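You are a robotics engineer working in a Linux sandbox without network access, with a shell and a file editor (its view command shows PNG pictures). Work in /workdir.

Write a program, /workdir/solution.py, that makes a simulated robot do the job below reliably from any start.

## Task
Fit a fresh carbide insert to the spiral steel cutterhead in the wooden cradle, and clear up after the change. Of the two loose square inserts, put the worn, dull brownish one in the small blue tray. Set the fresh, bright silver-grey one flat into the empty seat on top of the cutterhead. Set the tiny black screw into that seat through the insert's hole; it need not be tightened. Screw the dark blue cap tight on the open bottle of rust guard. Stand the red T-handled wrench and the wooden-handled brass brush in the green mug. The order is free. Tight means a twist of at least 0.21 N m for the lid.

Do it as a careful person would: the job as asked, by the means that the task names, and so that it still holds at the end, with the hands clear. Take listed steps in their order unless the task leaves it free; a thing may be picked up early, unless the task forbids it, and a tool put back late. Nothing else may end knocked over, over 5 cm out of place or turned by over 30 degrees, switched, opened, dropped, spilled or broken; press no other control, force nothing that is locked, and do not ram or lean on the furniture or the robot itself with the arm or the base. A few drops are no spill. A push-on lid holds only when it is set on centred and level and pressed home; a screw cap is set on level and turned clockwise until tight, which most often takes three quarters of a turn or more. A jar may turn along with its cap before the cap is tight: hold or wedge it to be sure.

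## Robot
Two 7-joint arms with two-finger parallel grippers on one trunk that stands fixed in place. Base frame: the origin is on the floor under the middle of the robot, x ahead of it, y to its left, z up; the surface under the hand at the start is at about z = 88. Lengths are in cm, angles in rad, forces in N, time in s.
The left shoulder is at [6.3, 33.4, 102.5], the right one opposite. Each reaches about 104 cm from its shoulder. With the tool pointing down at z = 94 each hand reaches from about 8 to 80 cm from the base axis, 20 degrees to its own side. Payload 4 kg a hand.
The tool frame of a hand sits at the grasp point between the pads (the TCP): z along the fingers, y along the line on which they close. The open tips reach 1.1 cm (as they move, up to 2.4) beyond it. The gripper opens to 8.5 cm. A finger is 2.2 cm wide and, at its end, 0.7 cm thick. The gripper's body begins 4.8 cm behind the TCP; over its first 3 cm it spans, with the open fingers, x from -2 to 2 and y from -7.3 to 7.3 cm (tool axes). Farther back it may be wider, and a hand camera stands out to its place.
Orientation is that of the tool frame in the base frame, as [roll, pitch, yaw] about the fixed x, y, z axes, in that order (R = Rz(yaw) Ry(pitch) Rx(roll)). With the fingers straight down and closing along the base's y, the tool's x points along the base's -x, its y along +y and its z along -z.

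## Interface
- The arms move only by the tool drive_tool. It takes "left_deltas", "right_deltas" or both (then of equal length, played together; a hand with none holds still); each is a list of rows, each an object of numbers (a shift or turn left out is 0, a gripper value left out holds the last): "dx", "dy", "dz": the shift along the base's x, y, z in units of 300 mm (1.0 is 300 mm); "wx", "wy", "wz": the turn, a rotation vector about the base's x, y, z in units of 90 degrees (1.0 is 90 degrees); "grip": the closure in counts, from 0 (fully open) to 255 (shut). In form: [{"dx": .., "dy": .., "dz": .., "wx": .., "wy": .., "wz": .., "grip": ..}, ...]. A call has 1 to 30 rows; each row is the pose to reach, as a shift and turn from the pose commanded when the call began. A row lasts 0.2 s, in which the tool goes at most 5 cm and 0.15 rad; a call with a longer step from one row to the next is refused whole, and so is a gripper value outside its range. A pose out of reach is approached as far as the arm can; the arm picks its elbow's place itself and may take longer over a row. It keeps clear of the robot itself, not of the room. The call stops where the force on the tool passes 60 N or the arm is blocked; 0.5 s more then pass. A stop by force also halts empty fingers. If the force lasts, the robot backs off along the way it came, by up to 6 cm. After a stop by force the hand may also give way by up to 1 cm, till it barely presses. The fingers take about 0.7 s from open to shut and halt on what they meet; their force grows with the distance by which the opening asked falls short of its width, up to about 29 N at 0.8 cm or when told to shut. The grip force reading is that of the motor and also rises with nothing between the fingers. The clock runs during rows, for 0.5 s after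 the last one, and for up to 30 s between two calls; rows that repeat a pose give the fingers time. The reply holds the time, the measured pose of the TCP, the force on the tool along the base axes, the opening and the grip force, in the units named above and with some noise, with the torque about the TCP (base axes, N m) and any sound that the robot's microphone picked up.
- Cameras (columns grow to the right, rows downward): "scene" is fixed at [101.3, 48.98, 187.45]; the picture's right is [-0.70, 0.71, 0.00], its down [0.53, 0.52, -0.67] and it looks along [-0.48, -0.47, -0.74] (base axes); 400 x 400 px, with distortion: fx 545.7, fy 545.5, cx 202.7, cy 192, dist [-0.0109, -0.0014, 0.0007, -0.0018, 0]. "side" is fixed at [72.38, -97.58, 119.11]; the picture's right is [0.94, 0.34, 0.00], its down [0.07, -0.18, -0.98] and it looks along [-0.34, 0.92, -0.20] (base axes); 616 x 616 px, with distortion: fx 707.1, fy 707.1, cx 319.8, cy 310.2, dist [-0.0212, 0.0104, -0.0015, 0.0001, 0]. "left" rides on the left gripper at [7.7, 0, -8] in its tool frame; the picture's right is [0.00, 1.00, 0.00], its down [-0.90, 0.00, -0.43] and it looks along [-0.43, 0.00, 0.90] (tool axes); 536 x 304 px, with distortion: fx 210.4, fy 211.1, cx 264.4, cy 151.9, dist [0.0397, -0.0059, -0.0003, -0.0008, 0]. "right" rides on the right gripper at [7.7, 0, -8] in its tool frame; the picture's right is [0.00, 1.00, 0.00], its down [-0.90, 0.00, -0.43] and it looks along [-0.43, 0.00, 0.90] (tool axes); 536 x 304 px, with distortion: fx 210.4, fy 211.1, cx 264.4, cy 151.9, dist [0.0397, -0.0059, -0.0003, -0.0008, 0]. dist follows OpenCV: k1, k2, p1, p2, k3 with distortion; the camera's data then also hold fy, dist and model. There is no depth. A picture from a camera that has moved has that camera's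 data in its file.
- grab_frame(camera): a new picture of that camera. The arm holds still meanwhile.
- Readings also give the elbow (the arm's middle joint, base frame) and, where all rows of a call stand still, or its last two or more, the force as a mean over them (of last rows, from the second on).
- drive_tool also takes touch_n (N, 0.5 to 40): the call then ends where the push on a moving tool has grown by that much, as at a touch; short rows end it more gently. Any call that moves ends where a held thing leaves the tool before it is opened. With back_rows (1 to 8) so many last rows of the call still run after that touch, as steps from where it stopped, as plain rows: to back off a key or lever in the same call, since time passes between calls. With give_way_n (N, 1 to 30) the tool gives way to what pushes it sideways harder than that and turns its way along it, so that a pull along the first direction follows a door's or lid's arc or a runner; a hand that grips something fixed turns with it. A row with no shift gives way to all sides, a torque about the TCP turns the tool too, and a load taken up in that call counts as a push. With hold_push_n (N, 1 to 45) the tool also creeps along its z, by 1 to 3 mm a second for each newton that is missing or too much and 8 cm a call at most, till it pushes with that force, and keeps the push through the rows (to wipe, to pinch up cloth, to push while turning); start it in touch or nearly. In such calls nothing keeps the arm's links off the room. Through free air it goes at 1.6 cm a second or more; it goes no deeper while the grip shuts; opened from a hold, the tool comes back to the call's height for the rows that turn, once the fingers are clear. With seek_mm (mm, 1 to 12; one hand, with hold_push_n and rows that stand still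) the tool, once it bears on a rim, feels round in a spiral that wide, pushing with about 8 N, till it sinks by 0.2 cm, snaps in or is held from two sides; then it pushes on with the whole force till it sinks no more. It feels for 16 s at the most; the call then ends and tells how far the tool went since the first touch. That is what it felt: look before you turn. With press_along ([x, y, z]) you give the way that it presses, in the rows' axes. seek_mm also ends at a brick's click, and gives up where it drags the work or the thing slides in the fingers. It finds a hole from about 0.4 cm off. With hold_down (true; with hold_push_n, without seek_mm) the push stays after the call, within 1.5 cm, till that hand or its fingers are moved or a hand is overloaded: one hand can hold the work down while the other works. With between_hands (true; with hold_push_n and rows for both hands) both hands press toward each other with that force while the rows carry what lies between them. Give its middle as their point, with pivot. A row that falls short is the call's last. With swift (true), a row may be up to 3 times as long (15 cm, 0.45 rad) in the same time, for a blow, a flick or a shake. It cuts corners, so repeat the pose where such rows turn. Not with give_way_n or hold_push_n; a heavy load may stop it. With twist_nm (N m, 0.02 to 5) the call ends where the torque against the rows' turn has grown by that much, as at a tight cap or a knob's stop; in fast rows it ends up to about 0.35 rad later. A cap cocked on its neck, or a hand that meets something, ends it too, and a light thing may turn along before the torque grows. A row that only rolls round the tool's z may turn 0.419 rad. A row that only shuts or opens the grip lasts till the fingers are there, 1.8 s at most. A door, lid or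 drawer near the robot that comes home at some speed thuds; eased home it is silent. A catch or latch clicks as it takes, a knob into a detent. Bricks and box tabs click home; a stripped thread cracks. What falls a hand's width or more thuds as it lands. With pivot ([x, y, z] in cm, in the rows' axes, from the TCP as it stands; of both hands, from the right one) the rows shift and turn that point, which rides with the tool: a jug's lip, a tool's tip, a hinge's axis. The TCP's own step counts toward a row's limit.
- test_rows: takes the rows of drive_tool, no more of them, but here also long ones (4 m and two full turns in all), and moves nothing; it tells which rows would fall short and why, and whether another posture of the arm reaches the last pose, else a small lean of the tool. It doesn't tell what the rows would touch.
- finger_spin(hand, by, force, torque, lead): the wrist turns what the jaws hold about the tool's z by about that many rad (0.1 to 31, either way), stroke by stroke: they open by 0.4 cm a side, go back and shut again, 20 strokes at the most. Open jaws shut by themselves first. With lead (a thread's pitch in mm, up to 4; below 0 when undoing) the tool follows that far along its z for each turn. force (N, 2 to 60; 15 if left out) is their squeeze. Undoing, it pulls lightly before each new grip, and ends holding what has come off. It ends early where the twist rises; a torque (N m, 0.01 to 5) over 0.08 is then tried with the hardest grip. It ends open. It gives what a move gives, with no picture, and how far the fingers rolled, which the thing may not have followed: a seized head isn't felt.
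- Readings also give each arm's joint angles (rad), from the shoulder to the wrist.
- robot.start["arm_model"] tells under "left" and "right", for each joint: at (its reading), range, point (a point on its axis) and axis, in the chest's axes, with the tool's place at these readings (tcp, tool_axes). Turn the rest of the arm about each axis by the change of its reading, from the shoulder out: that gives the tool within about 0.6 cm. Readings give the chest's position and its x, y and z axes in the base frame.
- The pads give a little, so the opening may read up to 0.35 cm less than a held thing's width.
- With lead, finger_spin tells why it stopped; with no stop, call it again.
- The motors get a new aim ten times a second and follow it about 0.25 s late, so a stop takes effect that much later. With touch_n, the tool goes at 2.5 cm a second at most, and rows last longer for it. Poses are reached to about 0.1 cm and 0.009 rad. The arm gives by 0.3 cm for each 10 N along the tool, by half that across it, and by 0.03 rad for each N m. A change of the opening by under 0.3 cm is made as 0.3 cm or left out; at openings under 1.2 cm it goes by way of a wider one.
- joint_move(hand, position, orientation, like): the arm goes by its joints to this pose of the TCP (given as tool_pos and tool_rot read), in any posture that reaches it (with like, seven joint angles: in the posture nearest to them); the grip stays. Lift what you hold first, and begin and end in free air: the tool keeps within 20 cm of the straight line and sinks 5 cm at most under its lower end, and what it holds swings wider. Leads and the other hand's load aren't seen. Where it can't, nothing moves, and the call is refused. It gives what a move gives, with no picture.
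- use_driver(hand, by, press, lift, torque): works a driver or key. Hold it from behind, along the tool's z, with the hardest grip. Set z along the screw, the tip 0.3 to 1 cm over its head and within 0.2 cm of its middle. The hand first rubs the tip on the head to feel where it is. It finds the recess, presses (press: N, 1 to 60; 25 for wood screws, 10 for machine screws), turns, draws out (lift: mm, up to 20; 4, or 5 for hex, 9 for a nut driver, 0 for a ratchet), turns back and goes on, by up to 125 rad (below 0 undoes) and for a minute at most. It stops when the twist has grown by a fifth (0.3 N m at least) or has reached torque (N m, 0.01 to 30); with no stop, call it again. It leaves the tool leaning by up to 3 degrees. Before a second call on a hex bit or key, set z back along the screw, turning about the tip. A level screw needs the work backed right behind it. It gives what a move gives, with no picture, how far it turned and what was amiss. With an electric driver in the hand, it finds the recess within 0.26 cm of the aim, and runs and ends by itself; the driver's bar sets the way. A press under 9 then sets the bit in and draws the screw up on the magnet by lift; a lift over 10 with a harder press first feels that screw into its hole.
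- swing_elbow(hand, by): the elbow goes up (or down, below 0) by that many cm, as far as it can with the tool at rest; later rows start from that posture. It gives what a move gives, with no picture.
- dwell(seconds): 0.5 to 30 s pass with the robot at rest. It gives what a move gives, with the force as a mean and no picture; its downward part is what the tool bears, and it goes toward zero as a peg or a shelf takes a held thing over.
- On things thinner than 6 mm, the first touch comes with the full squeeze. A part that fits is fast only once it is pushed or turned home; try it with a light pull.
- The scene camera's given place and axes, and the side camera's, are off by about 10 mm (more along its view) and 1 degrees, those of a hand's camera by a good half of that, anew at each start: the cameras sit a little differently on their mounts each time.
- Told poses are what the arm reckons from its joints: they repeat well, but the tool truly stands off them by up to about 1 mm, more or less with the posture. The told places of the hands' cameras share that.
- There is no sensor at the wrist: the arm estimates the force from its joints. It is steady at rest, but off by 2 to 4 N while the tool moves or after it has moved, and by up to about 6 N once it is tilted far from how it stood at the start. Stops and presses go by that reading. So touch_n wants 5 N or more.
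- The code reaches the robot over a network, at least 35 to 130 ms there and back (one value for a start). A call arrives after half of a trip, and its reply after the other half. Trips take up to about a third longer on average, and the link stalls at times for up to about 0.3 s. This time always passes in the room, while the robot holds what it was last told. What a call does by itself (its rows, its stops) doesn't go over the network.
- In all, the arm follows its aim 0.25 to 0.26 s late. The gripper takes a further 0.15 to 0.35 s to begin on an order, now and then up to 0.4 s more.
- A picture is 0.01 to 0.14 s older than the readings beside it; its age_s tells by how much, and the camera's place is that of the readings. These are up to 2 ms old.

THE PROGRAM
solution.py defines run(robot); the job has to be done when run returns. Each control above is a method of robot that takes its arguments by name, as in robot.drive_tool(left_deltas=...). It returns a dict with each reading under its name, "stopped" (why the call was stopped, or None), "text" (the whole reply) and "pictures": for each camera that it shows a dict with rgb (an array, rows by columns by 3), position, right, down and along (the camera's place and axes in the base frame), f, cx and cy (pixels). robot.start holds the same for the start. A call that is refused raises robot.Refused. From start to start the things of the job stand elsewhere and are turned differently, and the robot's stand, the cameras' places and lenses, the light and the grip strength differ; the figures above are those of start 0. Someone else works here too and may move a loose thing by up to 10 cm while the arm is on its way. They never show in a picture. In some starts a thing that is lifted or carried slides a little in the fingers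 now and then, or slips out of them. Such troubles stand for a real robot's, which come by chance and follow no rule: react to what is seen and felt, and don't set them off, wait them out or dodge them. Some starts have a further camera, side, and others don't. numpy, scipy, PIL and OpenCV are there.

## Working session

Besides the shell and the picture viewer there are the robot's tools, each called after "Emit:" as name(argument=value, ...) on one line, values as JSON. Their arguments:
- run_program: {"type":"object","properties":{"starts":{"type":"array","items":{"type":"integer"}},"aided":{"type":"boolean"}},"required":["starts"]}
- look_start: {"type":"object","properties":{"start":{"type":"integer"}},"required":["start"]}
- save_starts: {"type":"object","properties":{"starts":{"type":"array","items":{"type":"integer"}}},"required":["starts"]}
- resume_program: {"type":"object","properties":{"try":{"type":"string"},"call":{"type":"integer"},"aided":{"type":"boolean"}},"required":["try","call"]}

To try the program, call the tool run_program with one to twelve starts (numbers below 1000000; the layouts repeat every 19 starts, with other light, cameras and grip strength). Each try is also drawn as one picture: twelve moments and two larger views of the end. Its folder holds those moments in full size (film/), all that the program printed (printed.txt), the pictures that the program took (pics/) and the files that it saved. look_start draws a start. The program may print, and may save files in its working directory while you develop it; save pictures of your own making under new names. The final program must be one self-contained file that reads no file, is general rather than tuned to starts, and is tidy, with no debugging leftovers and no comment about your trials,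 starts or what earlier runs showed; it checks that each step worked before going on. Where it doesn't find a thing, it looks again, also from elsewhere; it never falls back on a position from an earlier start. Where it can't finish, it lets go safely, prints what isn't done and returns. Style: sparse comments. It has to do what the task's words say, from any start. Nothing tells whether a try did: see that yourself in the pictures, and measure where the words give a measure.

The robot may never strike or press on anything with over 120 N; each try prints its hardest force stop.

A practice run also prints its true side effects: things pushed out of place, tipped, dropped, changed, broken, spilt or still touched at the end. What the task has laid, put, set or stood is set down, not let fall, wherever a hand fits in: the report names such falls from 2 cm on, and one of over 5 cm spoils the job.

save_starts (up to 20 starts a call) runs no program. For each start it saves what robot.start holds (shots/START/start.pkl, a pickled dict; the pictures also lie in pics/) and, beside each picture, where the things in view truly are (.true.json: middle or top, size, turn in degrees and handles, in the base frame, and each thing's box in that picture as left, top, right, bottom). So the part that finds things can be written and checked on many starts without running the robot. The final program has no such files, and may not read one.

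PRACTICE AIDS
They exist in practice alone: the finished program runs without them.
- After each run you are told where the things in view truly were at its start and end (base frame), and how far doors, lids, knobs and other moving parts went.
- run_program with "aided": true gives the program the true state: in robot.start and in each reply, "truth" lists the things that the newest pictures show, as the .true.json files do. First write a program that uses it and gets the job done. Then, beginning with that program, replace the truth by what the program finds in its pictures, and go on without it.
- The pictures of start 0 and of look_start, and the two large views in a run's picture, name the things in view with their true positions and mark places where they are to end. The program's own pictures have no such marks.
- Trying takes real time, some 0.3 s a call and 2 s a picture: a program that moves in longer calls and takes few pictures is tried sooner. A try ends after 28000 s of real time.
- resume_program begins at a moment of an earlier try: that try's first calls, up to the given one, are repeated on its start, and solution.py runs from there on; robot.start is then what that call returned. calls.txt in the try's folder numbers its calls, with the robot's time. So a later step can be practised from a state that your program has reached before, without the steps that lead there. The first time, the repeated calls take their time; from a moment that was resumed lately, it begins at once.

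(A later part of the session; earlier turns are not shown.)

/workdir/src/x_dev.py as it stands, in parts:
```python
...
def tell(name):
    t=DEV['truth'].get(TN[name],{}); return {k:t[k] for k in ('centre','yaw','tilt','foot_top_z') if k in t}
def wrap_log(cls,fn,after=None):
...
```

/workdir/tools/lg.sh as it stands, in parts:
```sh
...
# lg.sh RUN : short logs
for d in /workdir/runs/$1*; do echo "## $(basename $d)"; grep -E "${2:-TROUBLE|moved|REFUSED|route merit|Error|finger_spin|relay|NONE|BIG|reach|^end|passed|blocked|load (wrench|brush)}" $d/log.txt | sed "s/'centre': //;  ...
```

```bash
cd /workdir && for d in runs/041*; do echo "## $d"; awk '/== step fresh/,0' $d/log.txt | grep -v "squeeze \|touch'\]\|sight seat\|took\|sight fresh\|load fresh" | sed "s/'centre': //; s/'foot_top_z'/z/; s/'//g" | cut -c1-175; done
```

```text
## runs/041_start20
== step fresh #34 t 65.8
   !! moved insert tray [34.5, -3.0, 88.8] -> [35.6, -11.8, 88.8] yaw 115.0 115.0 tilt 0
   !! moved insert tray [35.6, -11.8, 88.8] -> [35.7, -12.3, 88.8] yaw 115.0 115.0 tilt 0
  plan fresh left 1.56 True [ 29.6 -10.7  90.4] yaw -111 lean 0 cpu 0.21
   !! moved insert tray [35.7, -12.3, 88.8] -> [36.7, -12.2, 89.1] yaw 115.0 108.0 tilt 7
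   !! moved insert tray [36.7, -12.2, 89.1] -> [36.7, -12.2, 88.8] yaw 108.0 108.0 tilt 0
  feel True left #42 t 109.0 [ 29.72 -10.77  90.42] F [1.1 0.7 1.7] open 2.26 0.1
  squeezed left #46 t 116.1 [ 29.59 -10.75  90.43] F [0.9 1.2 5.1] open 1.48 7.9
  feel True left #58 t 132.7 [53.26 12.02 97.83] F [1.4 1.  1.5] open 1.48 9.0
  confirm fresh v18 share 0.86 off [ 0.04 -0.05] seat off [ 0.35 -0.13] {[53.3, 11.9, 95.4], yaw: 72.0, tilt: 0, z: [95.2, 95.5]}
  feel True left #65 t 141.4 [53.57 11.89 97.89] F [1.6 0.5 1.2] open 0.0 31.6
  confirm fresh v19 share 1.0 off [ 0.   -0.01] seat off [ 0.   -0.01] {[53.0, 12.1, 95.4], yaw: 72.0, tilt: 0, z: [95.2, 95.5]}
   result fresh {[53.0, 12.1, 95.4], yaw: 72.0, tilt: 0, z: [95.2, 95.5]}
  inspect [28.75 25.21 88.77] score 0.83 pitch 0.0 yaw 0.0 {[28.8, 25.2, 88.4], yaw: -129.0, tilt: 0, z: [88.0, 88.8]} cpu 0.57
  sight screw v22 score 0.78 at [28.8 25.2] yaw 0 err [-0.01  0.05] -0
  sight screw v23 score 0.85 at [28.8 25.2] yaw 0 err [0.03 0.01] -0
  plan screw right 1.27 True [28.8 25.2 90.4] yaw 135 lean 0 cpu 0.86
  squeezed right #85 t 178.1 [28.77 25.18 90.7 ] F [ 0.6 -0.8 -0.4] open 0.96 2.4
  load screw v24 share 0.85 [-0.06 -0.06  1.93] pitch 0.0 err [-0.01 -0.08  0.01] tilt 1 open 0.96 1.7
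   # 91 drive_tool 186.4 [right hand out of reach, approached as far as the arm can: row 1 (row 1: joint 6 at its end (1 is at the shoulder); short by 1.0 cm and 0.0 rad)]
Traceback (most recent call last):
  File "solution.py", line 1827, in run
    try: _run(robot)
         ~~~~^^^^^^^
  File "solution.py", line 1680, in run
    left = Job(robot).work()
  File "solution.py", line 1846, in work
    arm.line(raised(arm.pose,4),1.0); arm.look(); log(dropped,tell(screw))
    ~~~~~~~~^^^^^^^^^^^^^^^^^^^^^^^^
  File "solution.py", line 395, in line
    raise Trouble(f"{self.side} arm: {stop}")
<run_path>.Trouble: right arm: out of reach

end # 91 t 186.4 cpu 28.69 views 25
## runs/041_start26
== step fresh #34 t 65.1
  plan fresh left 1.54 True [ 31.8 -25.4  90.4] yaw -165 lean 0 cpu 0.25
  feel True left #43 t 110.5 [ 31.85 -25.44  90.34] F [ 0.5 -0.9  1.4] open 2.28 0.9
  squeezed left #47 t 117.0 [ 31.82 -25.4   90.36] F [-0.4  1.7  4.5] open 1.49 3.8
  feel True left #58 t 134.8 [53.17 12.06 97.83] F [ 0.2 -2.2 -1. ] open 1.49 3.4
  confirm fresh v18 share 0.92 off [0.04 0.02] seat off [ 0.25 -0.06] {[53.2, 12.0, 95.4], yaw: 162.0, tilt: 0, z: [95.2, 95.5]}
  feel True left #66 t 144.5 [53.41 12.03 97.82] F [-0.4 -0.3  0.5] open 0.0 31.4
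  confirm fresh v19 share 1.0 off [ 0.05 -0.  ] seat off [ 0.05 -0.  ] {[53.0, 12.1, 95.4], yaw: 161.0, tilt: 0, z: [95.2, 95.5]}
   result fresh {[53.0, 12.1, 95.4], yaw: 161.0, tilt: 0, z: [95.2, 95.5]}
  inspect [27.31 20.   88.47] score 0.73 pitch 1.23 yaw 22.5 {[27.4, 20.0, 88.4], yaw: -58.0, tilt: 0, z: [88.0, 88.8]} cpu 0.56
  sight screw v22 score 0.80 at [27.3 20. ] yaw 22 err [-0.09  0.04] 0
  locate screw 1 NONE true {[31.4, 16.0, 88.4], yaw: -62.0, tilt: 0, z: [88.0, 88.8]} cpu 0.25
  sight screw v23 NONE true {[31.4, 16.0, 88.4], yaw: -62.0, tilt: 0, z: [88.0, 88.8]}
  locate screw 2 score 1.00 at [31.4 16.1] yaw 0 err [0.04 0.14] 0 cpu 0.42
  inspect [31.4  16.06 88.77] score 0.87 pitch 0.0 yaw 0.0 {[31.4, 16.0, 88.4], yaw: -62.0, tilt: 0, z: [88.0, 88.8]} cpu 1.13
  locate screw 1 NONE true {[31.4, 16.0, 88.4], yaw: -62.0, tilt: 0, z: [88.0, 88.8]} cpu 0.21
  sight screw v28 NONE true {[31.4, 16.0, 88.4], yaw: -62.0, tilt: 0, z: [88.0, 88.8]}
  locate screw 2 score 1.00 at [31.4 16.1] yaw 0 err [0.04 0.05] 0 cpu 0.38
  inspect [31.48 16.05 88.77] score 0.89 pitch 0.0 yaw 0.0 {[31.4, 16.0, 88.4], yaw: -62.0, tilt: 0, z: [88.0, 88.8]} cpu 1.05
  locate screw 1 NONE true {[31.4, 16.0, 88.4], yaw: -62.0, tilt: 0, z: [88.0, 88.8]} cpu 0.2
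  sight screw v33 NONE true {[31.4, 16.0, 88.4], yaw: -62.0, tilt: 0, z: [88.0, 88.8]}
  locate screw 2 score 1.00 at [31.5 16.1] yaw 0 err [0.06 0.06] 0 cpu 0.39
  inspect [31.46 16.06 88.77] score 0.88 pitch 0.0 yaw 0.0 {[31.4, 16.0, 88.4], yaw: -62.0, tilt: 0, z: [88.0, 88.8]} cpu 1.06
  locate screw 1 NONE true {[31.4, 16.0, 88.4], yaw: -62.0, tilt: 0, z: [88.0, 88.8]} cpu 0.21
  sight screw v38 NONE true {[31.4, 16.0, 88.4], yaw: -62.0, tilt: 0, z: [88.0, 88.8]}
  locate screw 2 score 1.00 at [31.5 16.1] yaw 0 err [0.09 0.06] 0 cpu 0.44
  inspect [31.45 16.06 88.77] score 0.88 pitch 0.0 yaw 0.0 {[31.4, 16.0, 88.4], yaw: -62.0, tilt: 0, z: [88.0, 88.8]} cpu 1.17
  locate screw 1 NONE true {[31.4, 16.0, 88.4], yaw: -62.0, tilt: 0, z: [88.0, 88.8]} cpu 0.22
  sight screw v43 NONE true {[31.4, 16.0, 88.4], yaw: -62.0, tilt: 0, z: [88.0, 88.8]}
  locate screw 2 score 1.00 at [31.5 16.1] yaw 0 err [0.07 0.06] 0 cpu 0.44
  inspect [31.47 16.06 88.77] score 0.89 pitch 0.0 yaw 0.0 {[31.4, 16.0, 88.4], yaw: -62.0, tilt: 0, z: [88.0, 88.8]} cpu 1.18
  locate screw 1 NONE true {[31.4, 16.0, 88.4], yaw: -62.0, tilt: 0, z: [88.0, 88.8]} cpu 0.21
  sight screw v48 NONE true {[31.4, 16.0, 88.4], yaw: -62.0, tilt: 0, z: [88.0, 88.8]}
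  TROUBLE in approach no way to get at the screw
  TROUBLE in take no way to get at the screw
Traceback (most recent call last):
  File "solution.py", line 1827, in run
    try: _run(robot)
         ~~~~^^^^^^^
  File "solution.py", line 1680, in run
    left = Job(robot).work()
  File "solution.py", line 1840, in work
    arm=self.take(screw); s=arm.held.spot
  File "solution.py", line 1733, in g
    try: r=f(self,*a,**k)
           ~^^^^^^^^^^^^^
  File "solution.py", line 1370, in take
    plan = self.approach(name)
  File "solution.py", line 1733, in g
    try: r=f(self,*a,**k)
           ~^^^^^^^^^^^^^
  File "solution.py", line 1356, in approach
    raise Trouble(f"no way to get at the {name}")
<run_path>.Trouble: no way to get at the screw

end # 141 t 242.7 cpu 36.21 views 49
## runs/041_start27
== step fresh #34 t 63.3
  plan fresh right 1.54 True [ 40.7 -31.   90.4] yaw -13 lean 0 cpu 0.16
  feel True right #41 t 99.8 [ 40.79 -31.02  90.39] F [-0.2  1.2  2. ] open 2.3 0.1
  squeezed right #43 t 103.1 [ 40.76 -31.04  90.42] F [-1.  -0.9  5.2] open 1.48 3.7
  feel True right #54 t 117.8 [48.16  6.92 97.87] F [-0.2  1.   1.7] open 1.48 3.3
  confirm fresh v18 share 0.96 off [0.04 0.02] seat off [ 0.26 -0.06] {[48.2, 6.9, 95.4], yaw: -108.0, tilt: 0, z: [95.2, 95.5]}
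  feel True right #61 t 126.3 [48.41  6.81 97.88] F [0.  0.  1.7] open 0.0 27.1
  confirm fresh v19 share 0.96 off [-0.03  0.02] seat off [-0.03  0.02] {[47.9, 7.0, 95.4], yaw: -108.0, tilt: 0, z: [95.2, 95.5]}
   result fresh {[47.9, 7.0, 95.4], yaw: -108.0, tilt: 0, z: [95.2, 95.5]}
  inspect [36.99 -9.13 88.77] score 0.91 pitch 0.0 yaw 0.0 {[37.0, -9.1, 88.4], yaw: 65.0, tilt: 0, z: [88.0, 88.8]} cpu 0.52
  sight screw v22 score 0.85 at [37.  -9.1] yaw 0 err [0.03 0.01] -0
  sight screw v23 score 0.92 at [37.  -9.1] yaw 0 err [0.03 0.01] -0
  plan screw left 1.23 True [37.  -9.1 90.4] yaw 67 lean 0 cpu 0.85
  squeezed left #80 t 155.9 [37.08 -9.11 90.69] F [0.6 0.4 0.9] open 0.94 4.5
  load screw v24 share 0.9 [-0.09 -0.01  1.92] pitch 0.0 err [-0.04  0.02 -0.02] tilt 1 open 0.94 4.7
dropped {[36.9, -11.2, 88.3], yaw: 46.0, tilt: 70, z: [87.6, 89.1]}
== step screw #87 t 163.6
  reset left [-0.24  0.21 -0.05  0.99  0.01  1.94 -0.01]
  locate screw 2 score 0.66 at [ 37.  -11.2] yaw 0 err [ 0.12 -0.04] -0 cpu 0.36
  inspect [ 37.06 -11.48  88.47] score 0.88 pitch 1.23 yaw 300.0 {[36.9, -11.2, 88.3], yaw: 46.0, tilt: 70, z: [87.6, 89.1]} cpu 1.14
  sight screw v30 score 0.91 at [ 37.1 -11.6] yaw 300 err [ 0.2  -0.36] 0
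  sight screw v31 score 0.92 at [ 37.1 -11.6] yaw 300 err [ 0.24 -0.4 ] 0 BIG
  plan screw right 0.13 False [ 37.3 -11.8  90.5] yaw -60 lean 23 cpu 1.23
  feel True right #105 t 200.0 [ 37.32 -11.87  90.66] F [1.4 0.5 2.2] open 1.87 0.1
  squeezed right #109 t 206.8 [ 37.32 -11.77  90.67] F [0.8 0.7 1.4] open 0.97 4.5
  load screw v32 share 0.92 [0.44 0.02 2.2 ] pitch 47.56 err [-0.09  0.    0.04] tilt 69 open 0.97 4.8
  TROUBLE in relay_spot no place to hand the screw on
  feel True right #114 t 217.2 [ 37.42 -11.98  90.68] F [ 1.8 -0.9  2.8] open 0.97 4.0
== step screw #116 t 220.6
  inspect [ 37.14 -11.68  88.47] score 0.88 pitch 1.23 yaw 300.0 {[37.0, -11.4, 88.3], yaw: 47.0, tilt: 70, z: [87.6, 89.1]} cpu 0.5
  sight screw v35 score 0.91 at [ 37.2 -11.7] yaw 300 err [ 0.18 -0.32] 0
  sight screw v36 score 0.92 at [ 37.3 -11.8] yaw 300 err [ 0.26 -0.36] 0
  plan screw right 0.13 False [ 37.4 -12.   90.5] yaw -60 lean 23 cpu 0.59
  feel True right #127 t 235.6 [ 37.37 -12.04  90.64] F [0.7 0.5 1.5] open 1.91 0.1
  squeezed right #129 t 238.7 [ 37.38 -12.04  90.66] F [0.6 1.  0.4] open 0.97 3.1
  load screw v37 share 0.91 [0.44 0.02 2.19] pitch 47.56 err [-0.06  0.05 -0.02] tilt 70 open 0.97 2.8
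  TROUBLE in relay_spot no place to hand the screw on
  feel True right #134 t 249.3 [ 37.48 -12.13  90.65] F [0.5 0.1 0.6] open 0.97 2.9
== step screw #136 t 252.8
  inspect [ 37.3  -11.8   88.47] score 0.89 pitch 1.23 yaw 300.0 {[37.1, -11.5, 88.3], yaw: 47.0, tilt: 70, z: [87.6, 89.1]} cpu 0.52
  sight screw v40 score 0.90 at [ 37.3 -11.8] yaw 300 err [ 0.24 -0.34] 0
  sight screw v41 score 0.93 at [ 37.4 -11.9] yaw 300 err [ 0.28 -0.38] 0 BIG
  plan screw right 0.13 False [ 37.5 -12.1  90.5] yaw -60 lean 23 cpu 0.62
  feel True right #147 t 267.8 [ 37.57 -12.1   90.66] F [-0.2  0.4  2.4] open 1.91 0.6
  squeezed right #149 t 271.3 [ 37.49 -12.1   90.65] F [0.2 0.9 1.7] open 0.97 2.8
  load screw v42 share 0.91 [0.52 0.03 2.15] pitch 47.56 err [-0.    0.06  0.01] tilt 70 open 0.97 2.0
  TROUBLE in relay_spot no place to hand the screw on
  feel True right #154 t 281.8 [ 37.57 -12.22  90.67] F [-0.2  0.7  1.5] open 0.97 2.3
== step screw #156 t 285.1
  inspect [ 37.38 -11.92  88.47] score 0.88 pitch 1.23 yaw 300.0 {[37.2, -11.6, 88.3], yaw: 48.0, tilt: 70, z: [87.6, 89.1]} cpu 0.47
  sight screw v45 score 0.91 at [ 37.4 -12. ] yaw 300 err [ 0.22 -0.36] -0
  sight screw v46 score 0.92 at [ 37.5 -12. ] yaw 300 err [ 0.26 -0.44] -0 BIG
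  plan screw right 0.13 False [ 37.6 -12.3  90.5] yaw -60 lean 23 cpu 0.56
  feel True right #168 t 301.2 [ 37.57 -12.26  90.67] F [-0.8  0.1  3.4] open 1.91 0.5
  squeezed right #170 t 304.8 [ 37.58 -12.26  90.68] F [0.8 0.2 1.7] open 0.97 2.0
  load screw v47 share 0.91 [0.43 0.06 2.22] pitch 47.56 err [-0.07  0.03  0.06] tilt 70 open 0.97 2.5
  TROUBLE in relay_spot no place to hand the screw on
  feel True right #175 t 315.4 [ 37.77 -12.38  90.67] F [-0.2 -0.3  1.2] open 0.97 1.9
== step screw #177 t 318.7
  inspect [ 37.58 -12.    88.47] score 0.88 pitch 1.23 yaw 300.0 {[37.4, -11.7, 88.3], yaw: 48.0, tilt: 70, z: [87.6, 89.1]} cpu 0.48
  sight screw v50 score 0.90 at [ 37.6 -12.1] yaw 300 err [ 0.18 -0.38] -0
  sight screw v51 score 0.93 at [ 37.6 -12.1] yaw 300 err [ 0.18 -0.38] -0
  plan screw right 0.13 False [ 37.7 -12.3  90.5] yaw -60 lean 23 cpu 0.57
  feel True right #188 t 333.2 [ 37.75 -12.3   90.65] F [ 0.7 -1.   1.7] open 1.91 0.0
  squeezed right #190 t 336.5 [ 37.75 -12.31  90.67] F [0.6 0.1 1. ] open 0.97 2.0
  load screw v52 share 0.91 [0.47 0.04 2.19] pitch 47.56 err [-0.06  0.02 -0.01] tilt 70 open 0.97 2.0
  TROUBLE in relay_spot no place to hand the screw on
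  feel True right #195 t 346.6 [ 37.86 -12.42  90.65] F [ 2.5 -1.8  2.4] open 0.97 2.1
end # 198 t 353.5 cpu 47.24 views 53
```

```bash
cd /workdir; ls; wc -l src/*.py; cat src/g_job.py
```

```text
__pycache__
old
pics
runs
shots
solution.py
src
src_v1
src_v2
src_v3
start0
tab.txt
tools
view
   209 src/a_core.py
   102 src/b_room.py
   244 src/c_arm.py
   174 src/d_view.py
   249 src/e_sight.py
   196 src/f_cell.py
   507 src/g_job.py
   151 src/x_dev.py
    73 src/y_truth.py
    36 src/z_exp.py
    17 src/z_exp2.py
    17 src/z_exp3.py
     1 src/z_model.py
     1 src/z_p.py
  1977 total


Plan = namedtuple("Plan", "score arm pose width direct name spot toppled", defaults=(False,))
TIPS_DOWN = BENCH + 2.38
OPENINGS = {"worn": 2.3, "fresh": 2.3, "screw": 1.9, "cap": 4.6}
RELEASES = {"worn": 2.3, "fresh": 1.9, "screw": 1.5, "cap": 5.0, "wrench": 1.4, "brush": 4.5}


def rod_grasps(name, spot):
    """Ways to grip a lying tool: (TCP pose, opening, whether it can be stood up from there)."""
    frame, level = frame_of(spot), frame_of(spot._replace(roll=0.0))[1]

    def grasp(point, R, width, thick, aside=0.0, depth=0.8):
        point, R = moved(np.array(point), frame) + level[:, 1] * aside, level @ R
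        corners = np.array([(x, y, fingertip(thick) - 0.4) for x in (-0.7, 0.7) for y in (-1, 1)]) * [1, width / 2 + 0.7, 1] @ R.T
        limits = (UP, point[2] - BENCH - 0.2), (level[:, 2], depth)
        advance = min(((corners @ up).min() - 0.4 + room) / -(R[:, 2] @ up) for up, room in limits)
        return (point + R[:, 2] * advance, R), width

    def swung(roll, tilt, flip):
        return turn([roll, 0, 0]) @ turn([0, tilt, 0]) @ attitude(flip)

    for flip in (0, PI):
        if name == "wrench":
            for (x, tilt), roll in product(((7.6, 0.68), (7.85, 0.56)), (0, 0.15, -0.15)):
                yield *grasp((x, 0, 0), swung(roll, tilt, flip), 2.0, 0.55), True
            for x, tilt in product((7.0, 4.0), (0, -0.3, -0.6)):
                yield *grasp((x, 0, (x - 11) * SHAFT_SLOPE), swung(0, tilt, flip), 2.0, 0.55), False
            for y, roll in product((-2.4, 2.4), (0, 0.35, -0.35, 0.65, -0.65)):
                yield *grasp((11, y, 0), swung(roll, 0, flip + PI / 2), 3.6, 2.0), False
            continue
        thick = 1.1 + 0.7 * abs(math.sin(spot.roll))
        for x, tilt, roll in product((14.0, 17.5, 11.5, 9.0), (0.65, 0.45, 0.25, 0.0, -0.4), (0, 0.22, -0.22)):
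            yield *grasp((x, 0, 0), swung(roll, tilt, flip), thick + 1.2, thick), x > 11 and tilt >= 0
        for tilt, roll in product((0.0, 0.4, -0.4), (0.36, -0.36)):
            if thick > 1.5:
                yield *grasp((3.8, 1.3, 0), swung(roll, tilt, flip), 2.4, 1.2, depth=1.1), False
            else:
                for x in (9.0, 12.0, 16.0):
                    yield *grasp((x, 0, 0), swung(roll, tilt, flip), 4.0, thick, -2.6 * roll), False


def aligned(grasp):
    """The brush's frame in the hand once the pads have turned its flat sides to them and centred it."""
    p, R = grasp
    R = R @ turn([wrap(math.atan2(R[1, 2], R[1, 1]), PI / 2), 0, 0])
    return p * [1, 0, 1], R


class Job(Cell):
    """The steps of the job."""

    def __init__(self, robot):
        super().__init__(robot)
        self.misses = []

    def goal_poses(self, name):
        """Tool poses at which a small thing can be set into its place."""
        if name == "worn":
            tray = self.find("tray")
            return [(at_height(tray.p, TIPS_DOWN + 0.3), attitude(tray.yaw + a)) for a in around(8)]
        if name == "cap":
            return [(self.find("bottle").p + UP * 2, attitude(a)) for a in around(8)]
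        seat = self.find("seat")
        return [(seat.p + UP * 2.6, attitude(seat.yaw + a)) for a in (PI / 2, -PI / 2)]

    def goal_pose(self, name, arm):
        skip = {"worn": "tray", "cap": "bottle"}.get(name, "seat"), name
        return best((arm.ease([pose, raised(pose, 4)], OPENINGS[name], skip=skip), pose) for pose in self.goal_poses(name))

    def plan_small(self, name, spot):
        plans, width = [], OPENINGS[name]
        for arm in self.arms:
            there = self.goal_pose(name, arm)[0]
            if name == "cap":
                there = min(there, self.holds(arm.other)[0][0])
            for yaw, lean in product(spot.yaw + around(4 if name in ("worn", "fresh") else 16), (0, 0.22, -0.22, 0.42, -0.42)):
                R = attitude(yaw, lean)
                corner = R @ [-0.6 * np.sign(lean), 0, TIPS_DOWN - BENCH - 0.5]
                pose = at_height(spot.p, BENCH + 0.5) - corner, R
                here = arm.ease([pose, backed(pose, 3), raised(backed(pose, 3), 2.5)], width, skip=(name,))
                direct = there > -1 and not lean
                score = here + 0.5 * min(there, 1.1) if direct else min(here, 0.6) - 0.3 - 0.3 * abs(lean) - (there < -1)
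                plans.append(Plan(score, arm, pose, width, direct, name, spot._replace(yaw=yaw)))
        return best(plans)

    def plan_toppled(self, spot):
        """Here a direct grip is one that can turn the screw from its head onto its side, or from there onto its foot."""
        if spot.pitch > 2.5:
            grips = [(yaw, attitude(yaw, -0.45), (0, 0, 2.2), 0.42, True) for yaw in around(16)]
        else:
            grips = [(spot.yaw, attitude(spot.yaw + flip, lean), (-0.55 * np.sign(lean), 0, 1.95), ON_SIDE[0], lean > 0.8)
                     for flip, lean in ((PI, 0.87), *product((0, PI), (0, 0.4, -0.4)))]
        plans, width = [], OPENINGS["screw"]
        for arm, (yaw, R, contact, high, direct) in product(self.arms, grips):
            pose = at_height(spot.p, BENCH + high) - R @ contact, R
            ease = arm.ease([pose, backed(pose, 3), raised(backed(pose, 3), 2.5)], width, skip=("screw",))
            plans.append(Plan(ease - 0.9 * (not direct), arm, pose, width, direct, "screw", spot._replace(yaw=yaw), True))
        return best(plans)

    def holds(self, arm, company=False):
        """Poses for a hand round the bottle, each with its ease, the best first."""
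        bottle = self.find("bottle")
        poses = [(at_height(bottle.p, BENCH + high), attitude(yaw, PI / 2 - slant))
                 for yaw in around(24) for high, slant in ((7.5, 0.25), (7.0, 0.42))]
        return ranked((arm.ease([pose, backed(pose, 6), backed(pose, 11)], WIDE, NOTHING, ("bottle", "cap"), 3.0, company), pose)
                      for pose in poses)

    def stand_frame(self, name, facing):
        """Where to stand a tool for a hand that points along facing: (room on the way down, frame)."""
        floor, ahead = at_height(self.find("mug").p, BENCH + MUG_FLOOR + 0.2), heading(facing)
        upright = np.array([UP, np.cross(-ahead, UP), -ahead]).T
        if name == "wrench":
            return 1.0, (floor - ahead * 3.0 + upright[:, 1] * 0.8, turn(np.cross(UP, ahead) * 0.54) @ upright)
        section = RODS[name][RODS[name][:, 0] < 1.0]
        feet = (floor - upright @ section[:, :3].mean(0) * [1, 1, 0] + heading(around(18)) * np.arange(0.3, 2.2, 0.3)[:, None, None]).reshape(-1, 1, 1, 3)
        passing = feet + np.outer(np.arange(0, 12, 0.6), UP)[:, None] + section[:, :3] @ upright.T
        rooms = (self.distance(passing, only=("mug", "wrench")) - section[:, 3]).min((1, 2))
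        return rooms.max(), (feet[rooms.argmax(), 0, 0], upright)

    def plan_stand(self, name, arm, grip):
        """The best tool pose for standing up a tool that is held at grip (the TCP in its frame)."""
        options = []
        for facing in around(24):
            pose = compose((self.find("mug").p - UP * 8.6, np.array([UP, np.cross(UP, heading(facing)), -heading(facing)]).T), grip)
            if name == "brush" and min(arm.chain.comfort(pose), arm.chain.comfort(raised(pose, 12))) < 0:
                continue
            room, frame = self.stand_frame(name, facing)
            pose = compose(frame, grip)
            poses = [raised(pose, by) for by in (0, 4, 8, 12)] + [backed(pose, by) for by in (1.5, 3, 7)]
            ease = arm.ease(poses, RELEASES[name], skip=(name,), want=0.25 if name == "wrench" else 1.5)
            options.append((ease - 1.5 * max(0.0, 0.7 - room), pose))
        return best(options or [(-9.0, None)])

    def plan_rod(self, name, spot):
        plans = []
        for arm, (pose, width, direct) in product(self.arms, rod_grasps(name, spot)):
            ease = arm.ease([pose, backed(pose, 3), raised(backed(pose, 3), 3)], width, skip=(name,), want=1.0)
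            doubt = 0.7 * sum(norm(pose[0] - miss) < 1.5 for miss in self.misses)
            plans.append(Plan(ease - doubt, arm, pose, width, direct, name, spot))
        plans = ranked(plans)
        options = [plans[0]._replace(score=plans[0].score - 1.5, direct=False)]
        for plan in [plan for plan in plans if plan.direct and plan.score > 0]:
            if plan.score <= best(options).score:
                break
            grip = compose(invert(frame_of(spot)), plan.pose)
            score = min(plan.score, self.plan_stand(name, plan.arm, grip)[0])
            if score > -0.15:
                options.append(plan._replace(score=score))
            if score > 0.8:
                break
        return best(options)

    def plan(self, name, spot):
        if name in RODS:
            return self.plan_rod(name, spot)
        return self.plan_toppled(spot) if spot.pitch > 0.5 else self.plan_small(name, spot)

    def approach(self, name):
        """Bring a hand close over a thing, looking again as it comes; returns the plan to grip it."""
        for _ in range(6):
            plan = self.plan(name, self.inspect_screw() if name == "screw" else self.find(name))
            if plan.score < -2.2:
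                break
            arm = plan.arm
            grip = compose(invert(frame_of(plan.spot)), plan.pose)
            arm.other.park()
            arm.grip(plan.width)
            arm.go(raised(backed(plan.pose, 3), 2.5))
            for high in (3.0, 1.8):
                seen = self.sight(name, arm)
                if seen is None or apart(seen.p, plan.spot.p) > 1.2:
                    break
                seen = seen._replace(yaw=plan.spot.yaw + wrap(seen.yaw - plan.spot.yaw, SYMMETRY[name]))
                if abs(seen.yaw - plan.spot.yaw) > 0.3:
                    break
                plan = plan._replace(spot=seen, pose=compose(frame_of(seen), grip))
                if high < 2:
                    return plan
                arm.line(backed(plan.pose, 2.0), 1.5)
            arm.line(raised(arm.pose, 3))
        raise Trouble(f"no way to get at the {name}")

    def squeeze_lightly(self, arm, size, ask, least, **options):
        """Close on a tiny part with little force: a hard grip shoots it out."""
        floor = arm.pose[0][2]
        for _ in range(7):
            arm.grip(size + 0.4, 4, **options)
            arm.grip(ask, 4, **options)
            if least < arm.squeeze < 12 or arm.pose[0][2] > floor + 0.17:
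                return
            ask += 0.02 if arm.squeeze >= 12 else -0.02

    def take(self, name):
        """Grip a thing and lift it a little; returns the arm that holds it."""
        plan = self.approach(name)
        arm, pose = plan.arm, plan.pose
        if name in ("worn", "fresh"):
            arm.settle(raised(pose, 0.5))
            arm.feel(-UP * 1.2)
            self.squeeze_lightly(arm, INSERT_SIDE - 0.05, INSERT_SIDE - 0.08, 3.0, hold_push_n=5)
        elif name == "screw":
            arm.settle(raised(pose, 0.4 if plan.spot.pitch == ON_SIDE[1] else 0.28))
            if plan.spot.pitch == ON_SIDE[1]:
                arm.feel(-UP, force=5.0)
            if plan.spot.pitch == ON_HEAD[1]:
                arm.grip(0.0)
            else:
                self.squeeze_lightly(arm, SCREW_WIDE, SCREW_WIDE - 0.1, 0.8)
        else:
            pose = raised(pose, 0.25 if name == "cap" else 0.1)
            if not arm.feel(pose[0] - arm.pose[0], 0.3, 8.0):
                arm.settle(pose, 0.1)
            if norm(arm.pose[0] - pose[0]) < 0.6:
                arm.grip(0.0)
            if not 0.25 < arm.opening < plan.width - 0.4:
                self.misses.append(pose[0])
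                raise Trouble(f"the fingers do not get round the {name}")
        arm.held = plan
        arm.grasp = compose(invert((at_height(pose[0], arm.pose[0][2]), pose[1])), frame_of(plan.spot))
        if name == "brush":
            arm.grasp = aligned(arm.grasp)
        del self.spots[name], self.shapes[name]
        arm.line(raised(backed(pose, 1.5), 1.5), 0.5)
        self.check_load(arm)
        if name not in RODS:
            self.measure_load(arm)
        return arm

    def let_go(self, arm, width=None):
        arm.grip(width or RELEASES[arm.held.name], 3)
        arm.held = None
        return spot_at(compose(arm.pose, arm.grasp))

    def lay_down(self, arm, spot):
        """Set the held thing on the bench as it lay before."""
        held = arm.held
        pose = compose(frame_of(spot), invert(arm.grasp))
        arm.go(raised(pose, 2.0))
        arm.line(raised(pose, 0.6), 0.7)
        arm.feel(-UP * 1.0)
        self.let_go(arm, held.width)
        arm.line(raised(backed(pose, 3), 2), 1.0)
        self.note(held.name, spot)

    def relay_spot(self, arm):
        """A bare place within this arm's reach from which the held thing can be taken to its goal."""
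        held, grip = arm.held, invert(arm.grasp)
        body = RODS.get(held.name, np.array([[0, 0, 0.5, 2.0]]))
        high, roll = min(RESTS.get(held.name, [(TOPS[held.name], 0.0)]), key=lambda rest: abs(wrap(rest[1] - held.spot.roll)))
        pitch, yaws, options = 0.0, around(8) if held.name in RODS else [held.spot.yaw], []
        if held.toppled:
            high, pitch = ON_SIDE if not held.direct else (0.5, 1.82) if held.spot.pitch == ON_HEAD[1] else (SCREW_TALL, 0.1)
            yaws = held.spot.yaw + around(8)
        for x, y, yaw in product(range(30, 72, 3), range(-45, 46, 3), yaws):
            spot = Spot(np.array([x, y, BENCH + high]), yaw, pitch=pitch, roll=roll)
            balls = placed(body, frame_of(spot))
            room = (self.distance(balls[:, :3]) - balls[:, 3]).min()
            if room > 1.2:
                ease = arm.ease([compose(frame_of(spot), grip)], held.width)
                if ease > 0.3:
                    options.append((min(room, 3.5) - 0.04 * apart(spot.p, held.spot.p) - 0.1 * abs(wrap(yaw - held.spot.yaw)), spot))
        tried = [(-0.15, held.spot)]
        for _, spot in ranked(options):
            if all(apart(spot.p, other.p) > 5 or spot.yaw != other.yaw for _, other in tried[1:]):
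                plan = self.plan(held.name, spot)
                tried.append((plan.score if plan.direct else -9.0, spot))
                if tried[-1][0] > 0.5 or len(tried) > 100:
                    break
        spot = best(tried)[1]
        if spot is held.spot:
            raise Trouble(f"no place to hand the {held.name} on")
        return spot

    def fetch(self, name):
        """Take a thing in a grip that can bring it to its goal, by way of the bench if need be."""
        for _ in range(5):
            arm = self.take(name)
            if arm.held.direct and not arm.held.toppled:
                return arm
            self.lay_down(arm, self.relay_spot(arm))
        raise Trouble(f"no grip brings the {name} to its place")

    def hover(self, arm, target, high):
        """Carry the held thing over its goal and see the goal there."""
        name = arm.held.name
        for _ in range(4):
            before, (ease, pose) = self.find(target), self.goal_pose(name, arm)
            if ease < -1:
                break
            arm.go(raised(pose, high))
            seen = self.sight(target, arm)
            if seen and apart(seen.p, before.p) < 1.5:
                return pose[0] + seen.p - before.p, turn(UP * wrap(seen.yaw - before.yaw, SYMMETRY[target])) @ pose[1]
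        raise Trouble(f"no way to bring the {name} to the {target}")

    def discard_worn(self):
        arm = self.fetch("worn")
        pose = self.hover(arm, "tray", 4.0)
        self.check_load(arm)
        arm.line(raised(pose, 0.7), 1.0)
        arm.feel(-UP * 1.4)
        spot = self.let_go(arm)
        arm.line(raised(pose, 3.0), 1.0)
        self.confirm("worn", arm, spot, 0.6)

    def lower_to_seat(self, arm, ahead, aside=0.0):
        """Touch the held part down this far off the seat's middle; returns the pose with the fingertips on its shoulder."""
        pose = self.hover(arm, "seat", 3.5)
        arm.line((pose[0] + UP * 3.5 - heading(self.find("seat").yaw) * 8, pose[1]), 1.5)
        self.measure_load(arm)
        arm.line(raised(pose, 3.5), 1.5)
        arm.line(raised(pose, 1.6), 1.0)
        seat = self.sight("seat", arm) or self.find("seat")
        self.check_load(arm)
        aim = seat.p + heading(seat.yaw) * ahead + pose[1][:, 0] * (aside - arm.grasp[0][0])
        pose = at_height(aim, pose[0][2]), pose[1]
        arm.settle(raised(pose, 0.55), 0.05)
        arm.feel(-UP * 1.2, force=5.0)
        return pose

    def seat_insert(self):
        """Lay the insert just clear of the seat's shoulder, then slide it home under the fingertips."""
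        arm = self.fetch("fresh")
        pose, seat = self.lower_to_seat(arm, 0.25), self.find("seat")
        home, ahead = seat._replace(p=seat.p + UP * INSERT_THICK), heading(seat.yaw)
        expected = home._replace(p=at_height(self.let_go(arm).p, home.p[2]))
        for slides in range(4):
            arm.line(raised(pose, 2.0), 0.7)
            arm.grip(RELEASES["fresh"])
            off = self.confirm("fresh", arm, expected, 0.5).p - home.p
            if slides and norm(off) < 0.07 + 0.06 * slides:
                return
            arm.grip(0.0)
            arm.settle((at_height(home.p + off + ahead * 0.25, pose[0][2] + 0.45), pose[1]), 0.08)
            arm.feel(-UP, force=5.0)
            end = arm.pose[0] - off - ahead * 0.15, pose[1]
            arm.play(sweep(arm.pose, end, 0.1) + [end], hold_push_n=5)
            expected = home
        self.last["fresh"] = home.p
        raise Trouble("the insert does not slide home")

    def seat_screw(self):
        """Set the screw in and give it a turn; it has caught its thread if it stays under a light pull."""
        arm = self.fetch("screw")
        plan = arm.held
        for aside in (0.0, 0.15, -0.15):
            pose, seat = self.lower_to_seat(arm, 0.0, aside), self.find("seat")
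            self.let_go(arm)
            arm.settle(raised(pose, 0.2), 0.08)
            self.call("finger_spin", hand=arm.side, by=2 * PI, force=4, lead=0.8)
            self.squeeze_lightly(arm, SCREW_WIDE, SCREW_WIDE - 0.1, 0.8)
            arm.line(raised(arm.pose, 0.8), 0.2)
            arm.line(raised(pose, 2.0), 0.7)
            if arm.squeeze < 0.6:
                arm.grip(RELEASES["screw"])
                return self.confirm("screw", arm, seat._replace(p=seat.p + UP * SCREW_TALL), 0.2)
            arm.held = plan
        raise Trouble("the screw does not catch in the seat")

    def steady_bottle(self, holder):
        """Close the free hand round the bottle, watched by the hand that hovers over it."""
        holder.grip(WIDE)
        for _ in range(4):
            before, poses = self.find("bottle"), [pose for ease, pose in self.holds(holder, True)[:10] if ease > -0.5]
            if not poses:
                break
            pose = next((pose for pose in poses if holder.can_go(backed(pose, 11))), poses[0])
            holder.go(backed(pose, 11))
            seen = self.sight("bottle", holder.other)
            if seen and apart(seen.p, before.p) < 1.0:
                pose = pose[0] + seen.p - before.p, pose[1]
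                holder.line(pose, 1.5)
                for width in (BOTTLE_WIDE + 0.5, 0.0):
                    holder.grip(width)
                if abs(holder.opening - BOTTLE_WIDE) < 0.8:
                    return pose
                holder.grip(WIDE)
                holder.line(backed(pose, 11), 1.5)
            self.hover(holder.other, "bottle", 7.0)
        raise Trouble("no way to hold the bottle")

    def set_cap_on(self, arm, pose):
        """Lower the cap from this pose over the neck, feeling round where it catches on the rim; returns the neck's top."""
        for again in (False, True):
            if again:
                arm.line(pose, 1.5)
            neck = (self.sight("bottle", arm) or self.find("bottle")).p
            self.check_load(arm)
            arm.settle((neck - pose[1][:, 0] * arm.grasp[0][0] + UP * 3.2, pose[1]), 0.08)
            arm.feel(-UP * 2.5, 0.15)
            if compose(arm.pose, arm.grasp)[0][2] > neck[2] + 1.0:
                arm.play([arm.pose] * 2, hold_push_n=8, seek_mm=4)
            if compose(arm.pose, arm.grasp)[0][2] < neck[2] + 1.0:
                break
        return neck

    def screw_on(self, arm, grip):
        """Turn the cap till it is tight; one that jams early is cocked and is undone again. Returns whether it worked."""
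        rolled = 0.0
        for _ in range(5):
            reply = self.call("finger_spin", hand=arm.side, by=8.0, force=25, torque=0.35, lead=3.0)
            rolled += abs(reply["fingers rolled"])
            if "twist" in reply["text"]:
                if rolled > 2.8:
                    return True
                self.call("finger_spin", hand=arm.side, by=-rolled - 2.0, force=40, lead=-3.0)
                rolled = 0.0
            arm.grip(OPENINGS["cap"])
            arm.settle(grip, 0.1)
        return False

    def close_bottle(self):
        arm = self.fetch("cap")
        self.hover(arm, "bottle", 7.0)
        hold, pose = self.steady_bottle(arm.other), arm.pose
        neck = self.set_cap_on(arm, pose)
        tight = self.screw_on(arm, (neck + UP * 1.65, pose[1]))
        self.let_go(arm)
        arm.line(raised(arm.pose, 6), 1.5)
        arm.other.grip(WIDE)
        arm.other.line(backed(hold, 11), 1.5)
        self.confirm("cap", arm, Spot(neck + UP * 0.35), 0.4)
        if not tight:
            raise Trouble("the cap is not tight")

    def stand(self, name):
        arm = self.fetch(name)
        for _ in range(4):
            grasp, before = arm.grasp, self.find("mug")
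            ease, pose = self.plan_stand(name, arm, invert(grasp))
            if ease < -0.3:
                break
            inward = unit(at_height(compose(pose, grasp)[1][:, 0], 0)) * (0.9 if name == "wrench" else 0.0)
            arm.go((pose[0] + inward + UP * 12, pose[1]))
            self.look_at(before.p + UP * 3, 28, arm.other, axis=pose[1][:, 1])
            seen = self.sight("mug", arm.other)
            self.check_load(arm)
            self.measure_load(arm, [arm.other.look()])
            if seen is None or apart(seen.p, before.p) > 1.0 or norm(arm.grasp[0] - grasp[0]) > 0.8:
                continue
            pose = pose[0] + seen.p - before.p - pose[1] @ (arm.grasp[0] - grasp[0]), pose[1]
            arm.line((pose[0] + inward + UP * 11.5, pose[1]), 1.0)
            if not arm.feel(-UP * 9.5, 0.45):
                arm.line(raised(pose, 1.2), 0.5)
                arm.feel(-UP * 2.4, force=12.0 if name == "wrench" else 6.0)
                self.let_go(arm)
                arm.line(backed(pose, 7), 1.0)
                return self.confirm_standing(name, arm)
            arm.line((pose[0] + inward + UP * 12, pose[1]), 1.5)
        raise Trouble(f"no way to stand the {name} in the mug")

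    def recover(self):
        """Get the hands into free air and set down what is still held."""
        for arm in self.arms:
            if not arm.held and arm.pose[0][2] < BENCH + 22:
                arm.grip(WIDE if arm.opening > 4.5 else max(arm.opening, 2.3))
                arm.play(sweep(arm.pose, backed(arm.pose, 11 if arm.opening > 6 else 5), 1.5))
        for arm in self.arms:
            for fresh_place in (False, True):
                if arm.held:
                    with suppress(Trouble):
                        arm.other.park()
                        self.lay_down(arm, self.relay_spot(arm) if fresh_place else arm.held.spot)
            if arm.held:
                arm.feel(UP * (BENCH - arm.pose[0][2]), 0.5)
                self.lose(arm.held.name, frame_of(self.let_go(arm)))
                arm.play(sweep(arm.pose, backed(arm.pose, 5), 1.5))

    def attempt(self, name, step):
        """Try a step till it works; returns whether it did."""
        for _ in range(5):
            try:
                step()
                return True
            except Trouble as trouble:
                print(trouble)
            with suppress(Trouble):
                self.recover()
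            try:
                self.find(name)
            except Trouble as trouble:
                print(trouble)
                break
        return False

    def work(self):
        """Do the job; returns the things that are not in their places."""
        steps = {"cap": self.close_bottle, "worn": self.discard_worn, "fresh": self.seat_insert, "screw": self.seat_screw,
                 **{name: partial(self.stand, name) for name in RODS}}
        with suppress(Trouble):
            for arm in self.arms:
                arm.reset()
            self.survey(TOPS)
        left = []
        for name, step in steps.items():
            if name == "screw" and "fresh" in left or not self.attempt(name, step):
                left.append(name)
        for arm in self.arms:
            with suppress(Trouble):
                arm.park()
        return left


def run(robot):
    left = Job(robot).work()
    print(f"not done: {', '.join(left)}" if left else "all done")
```

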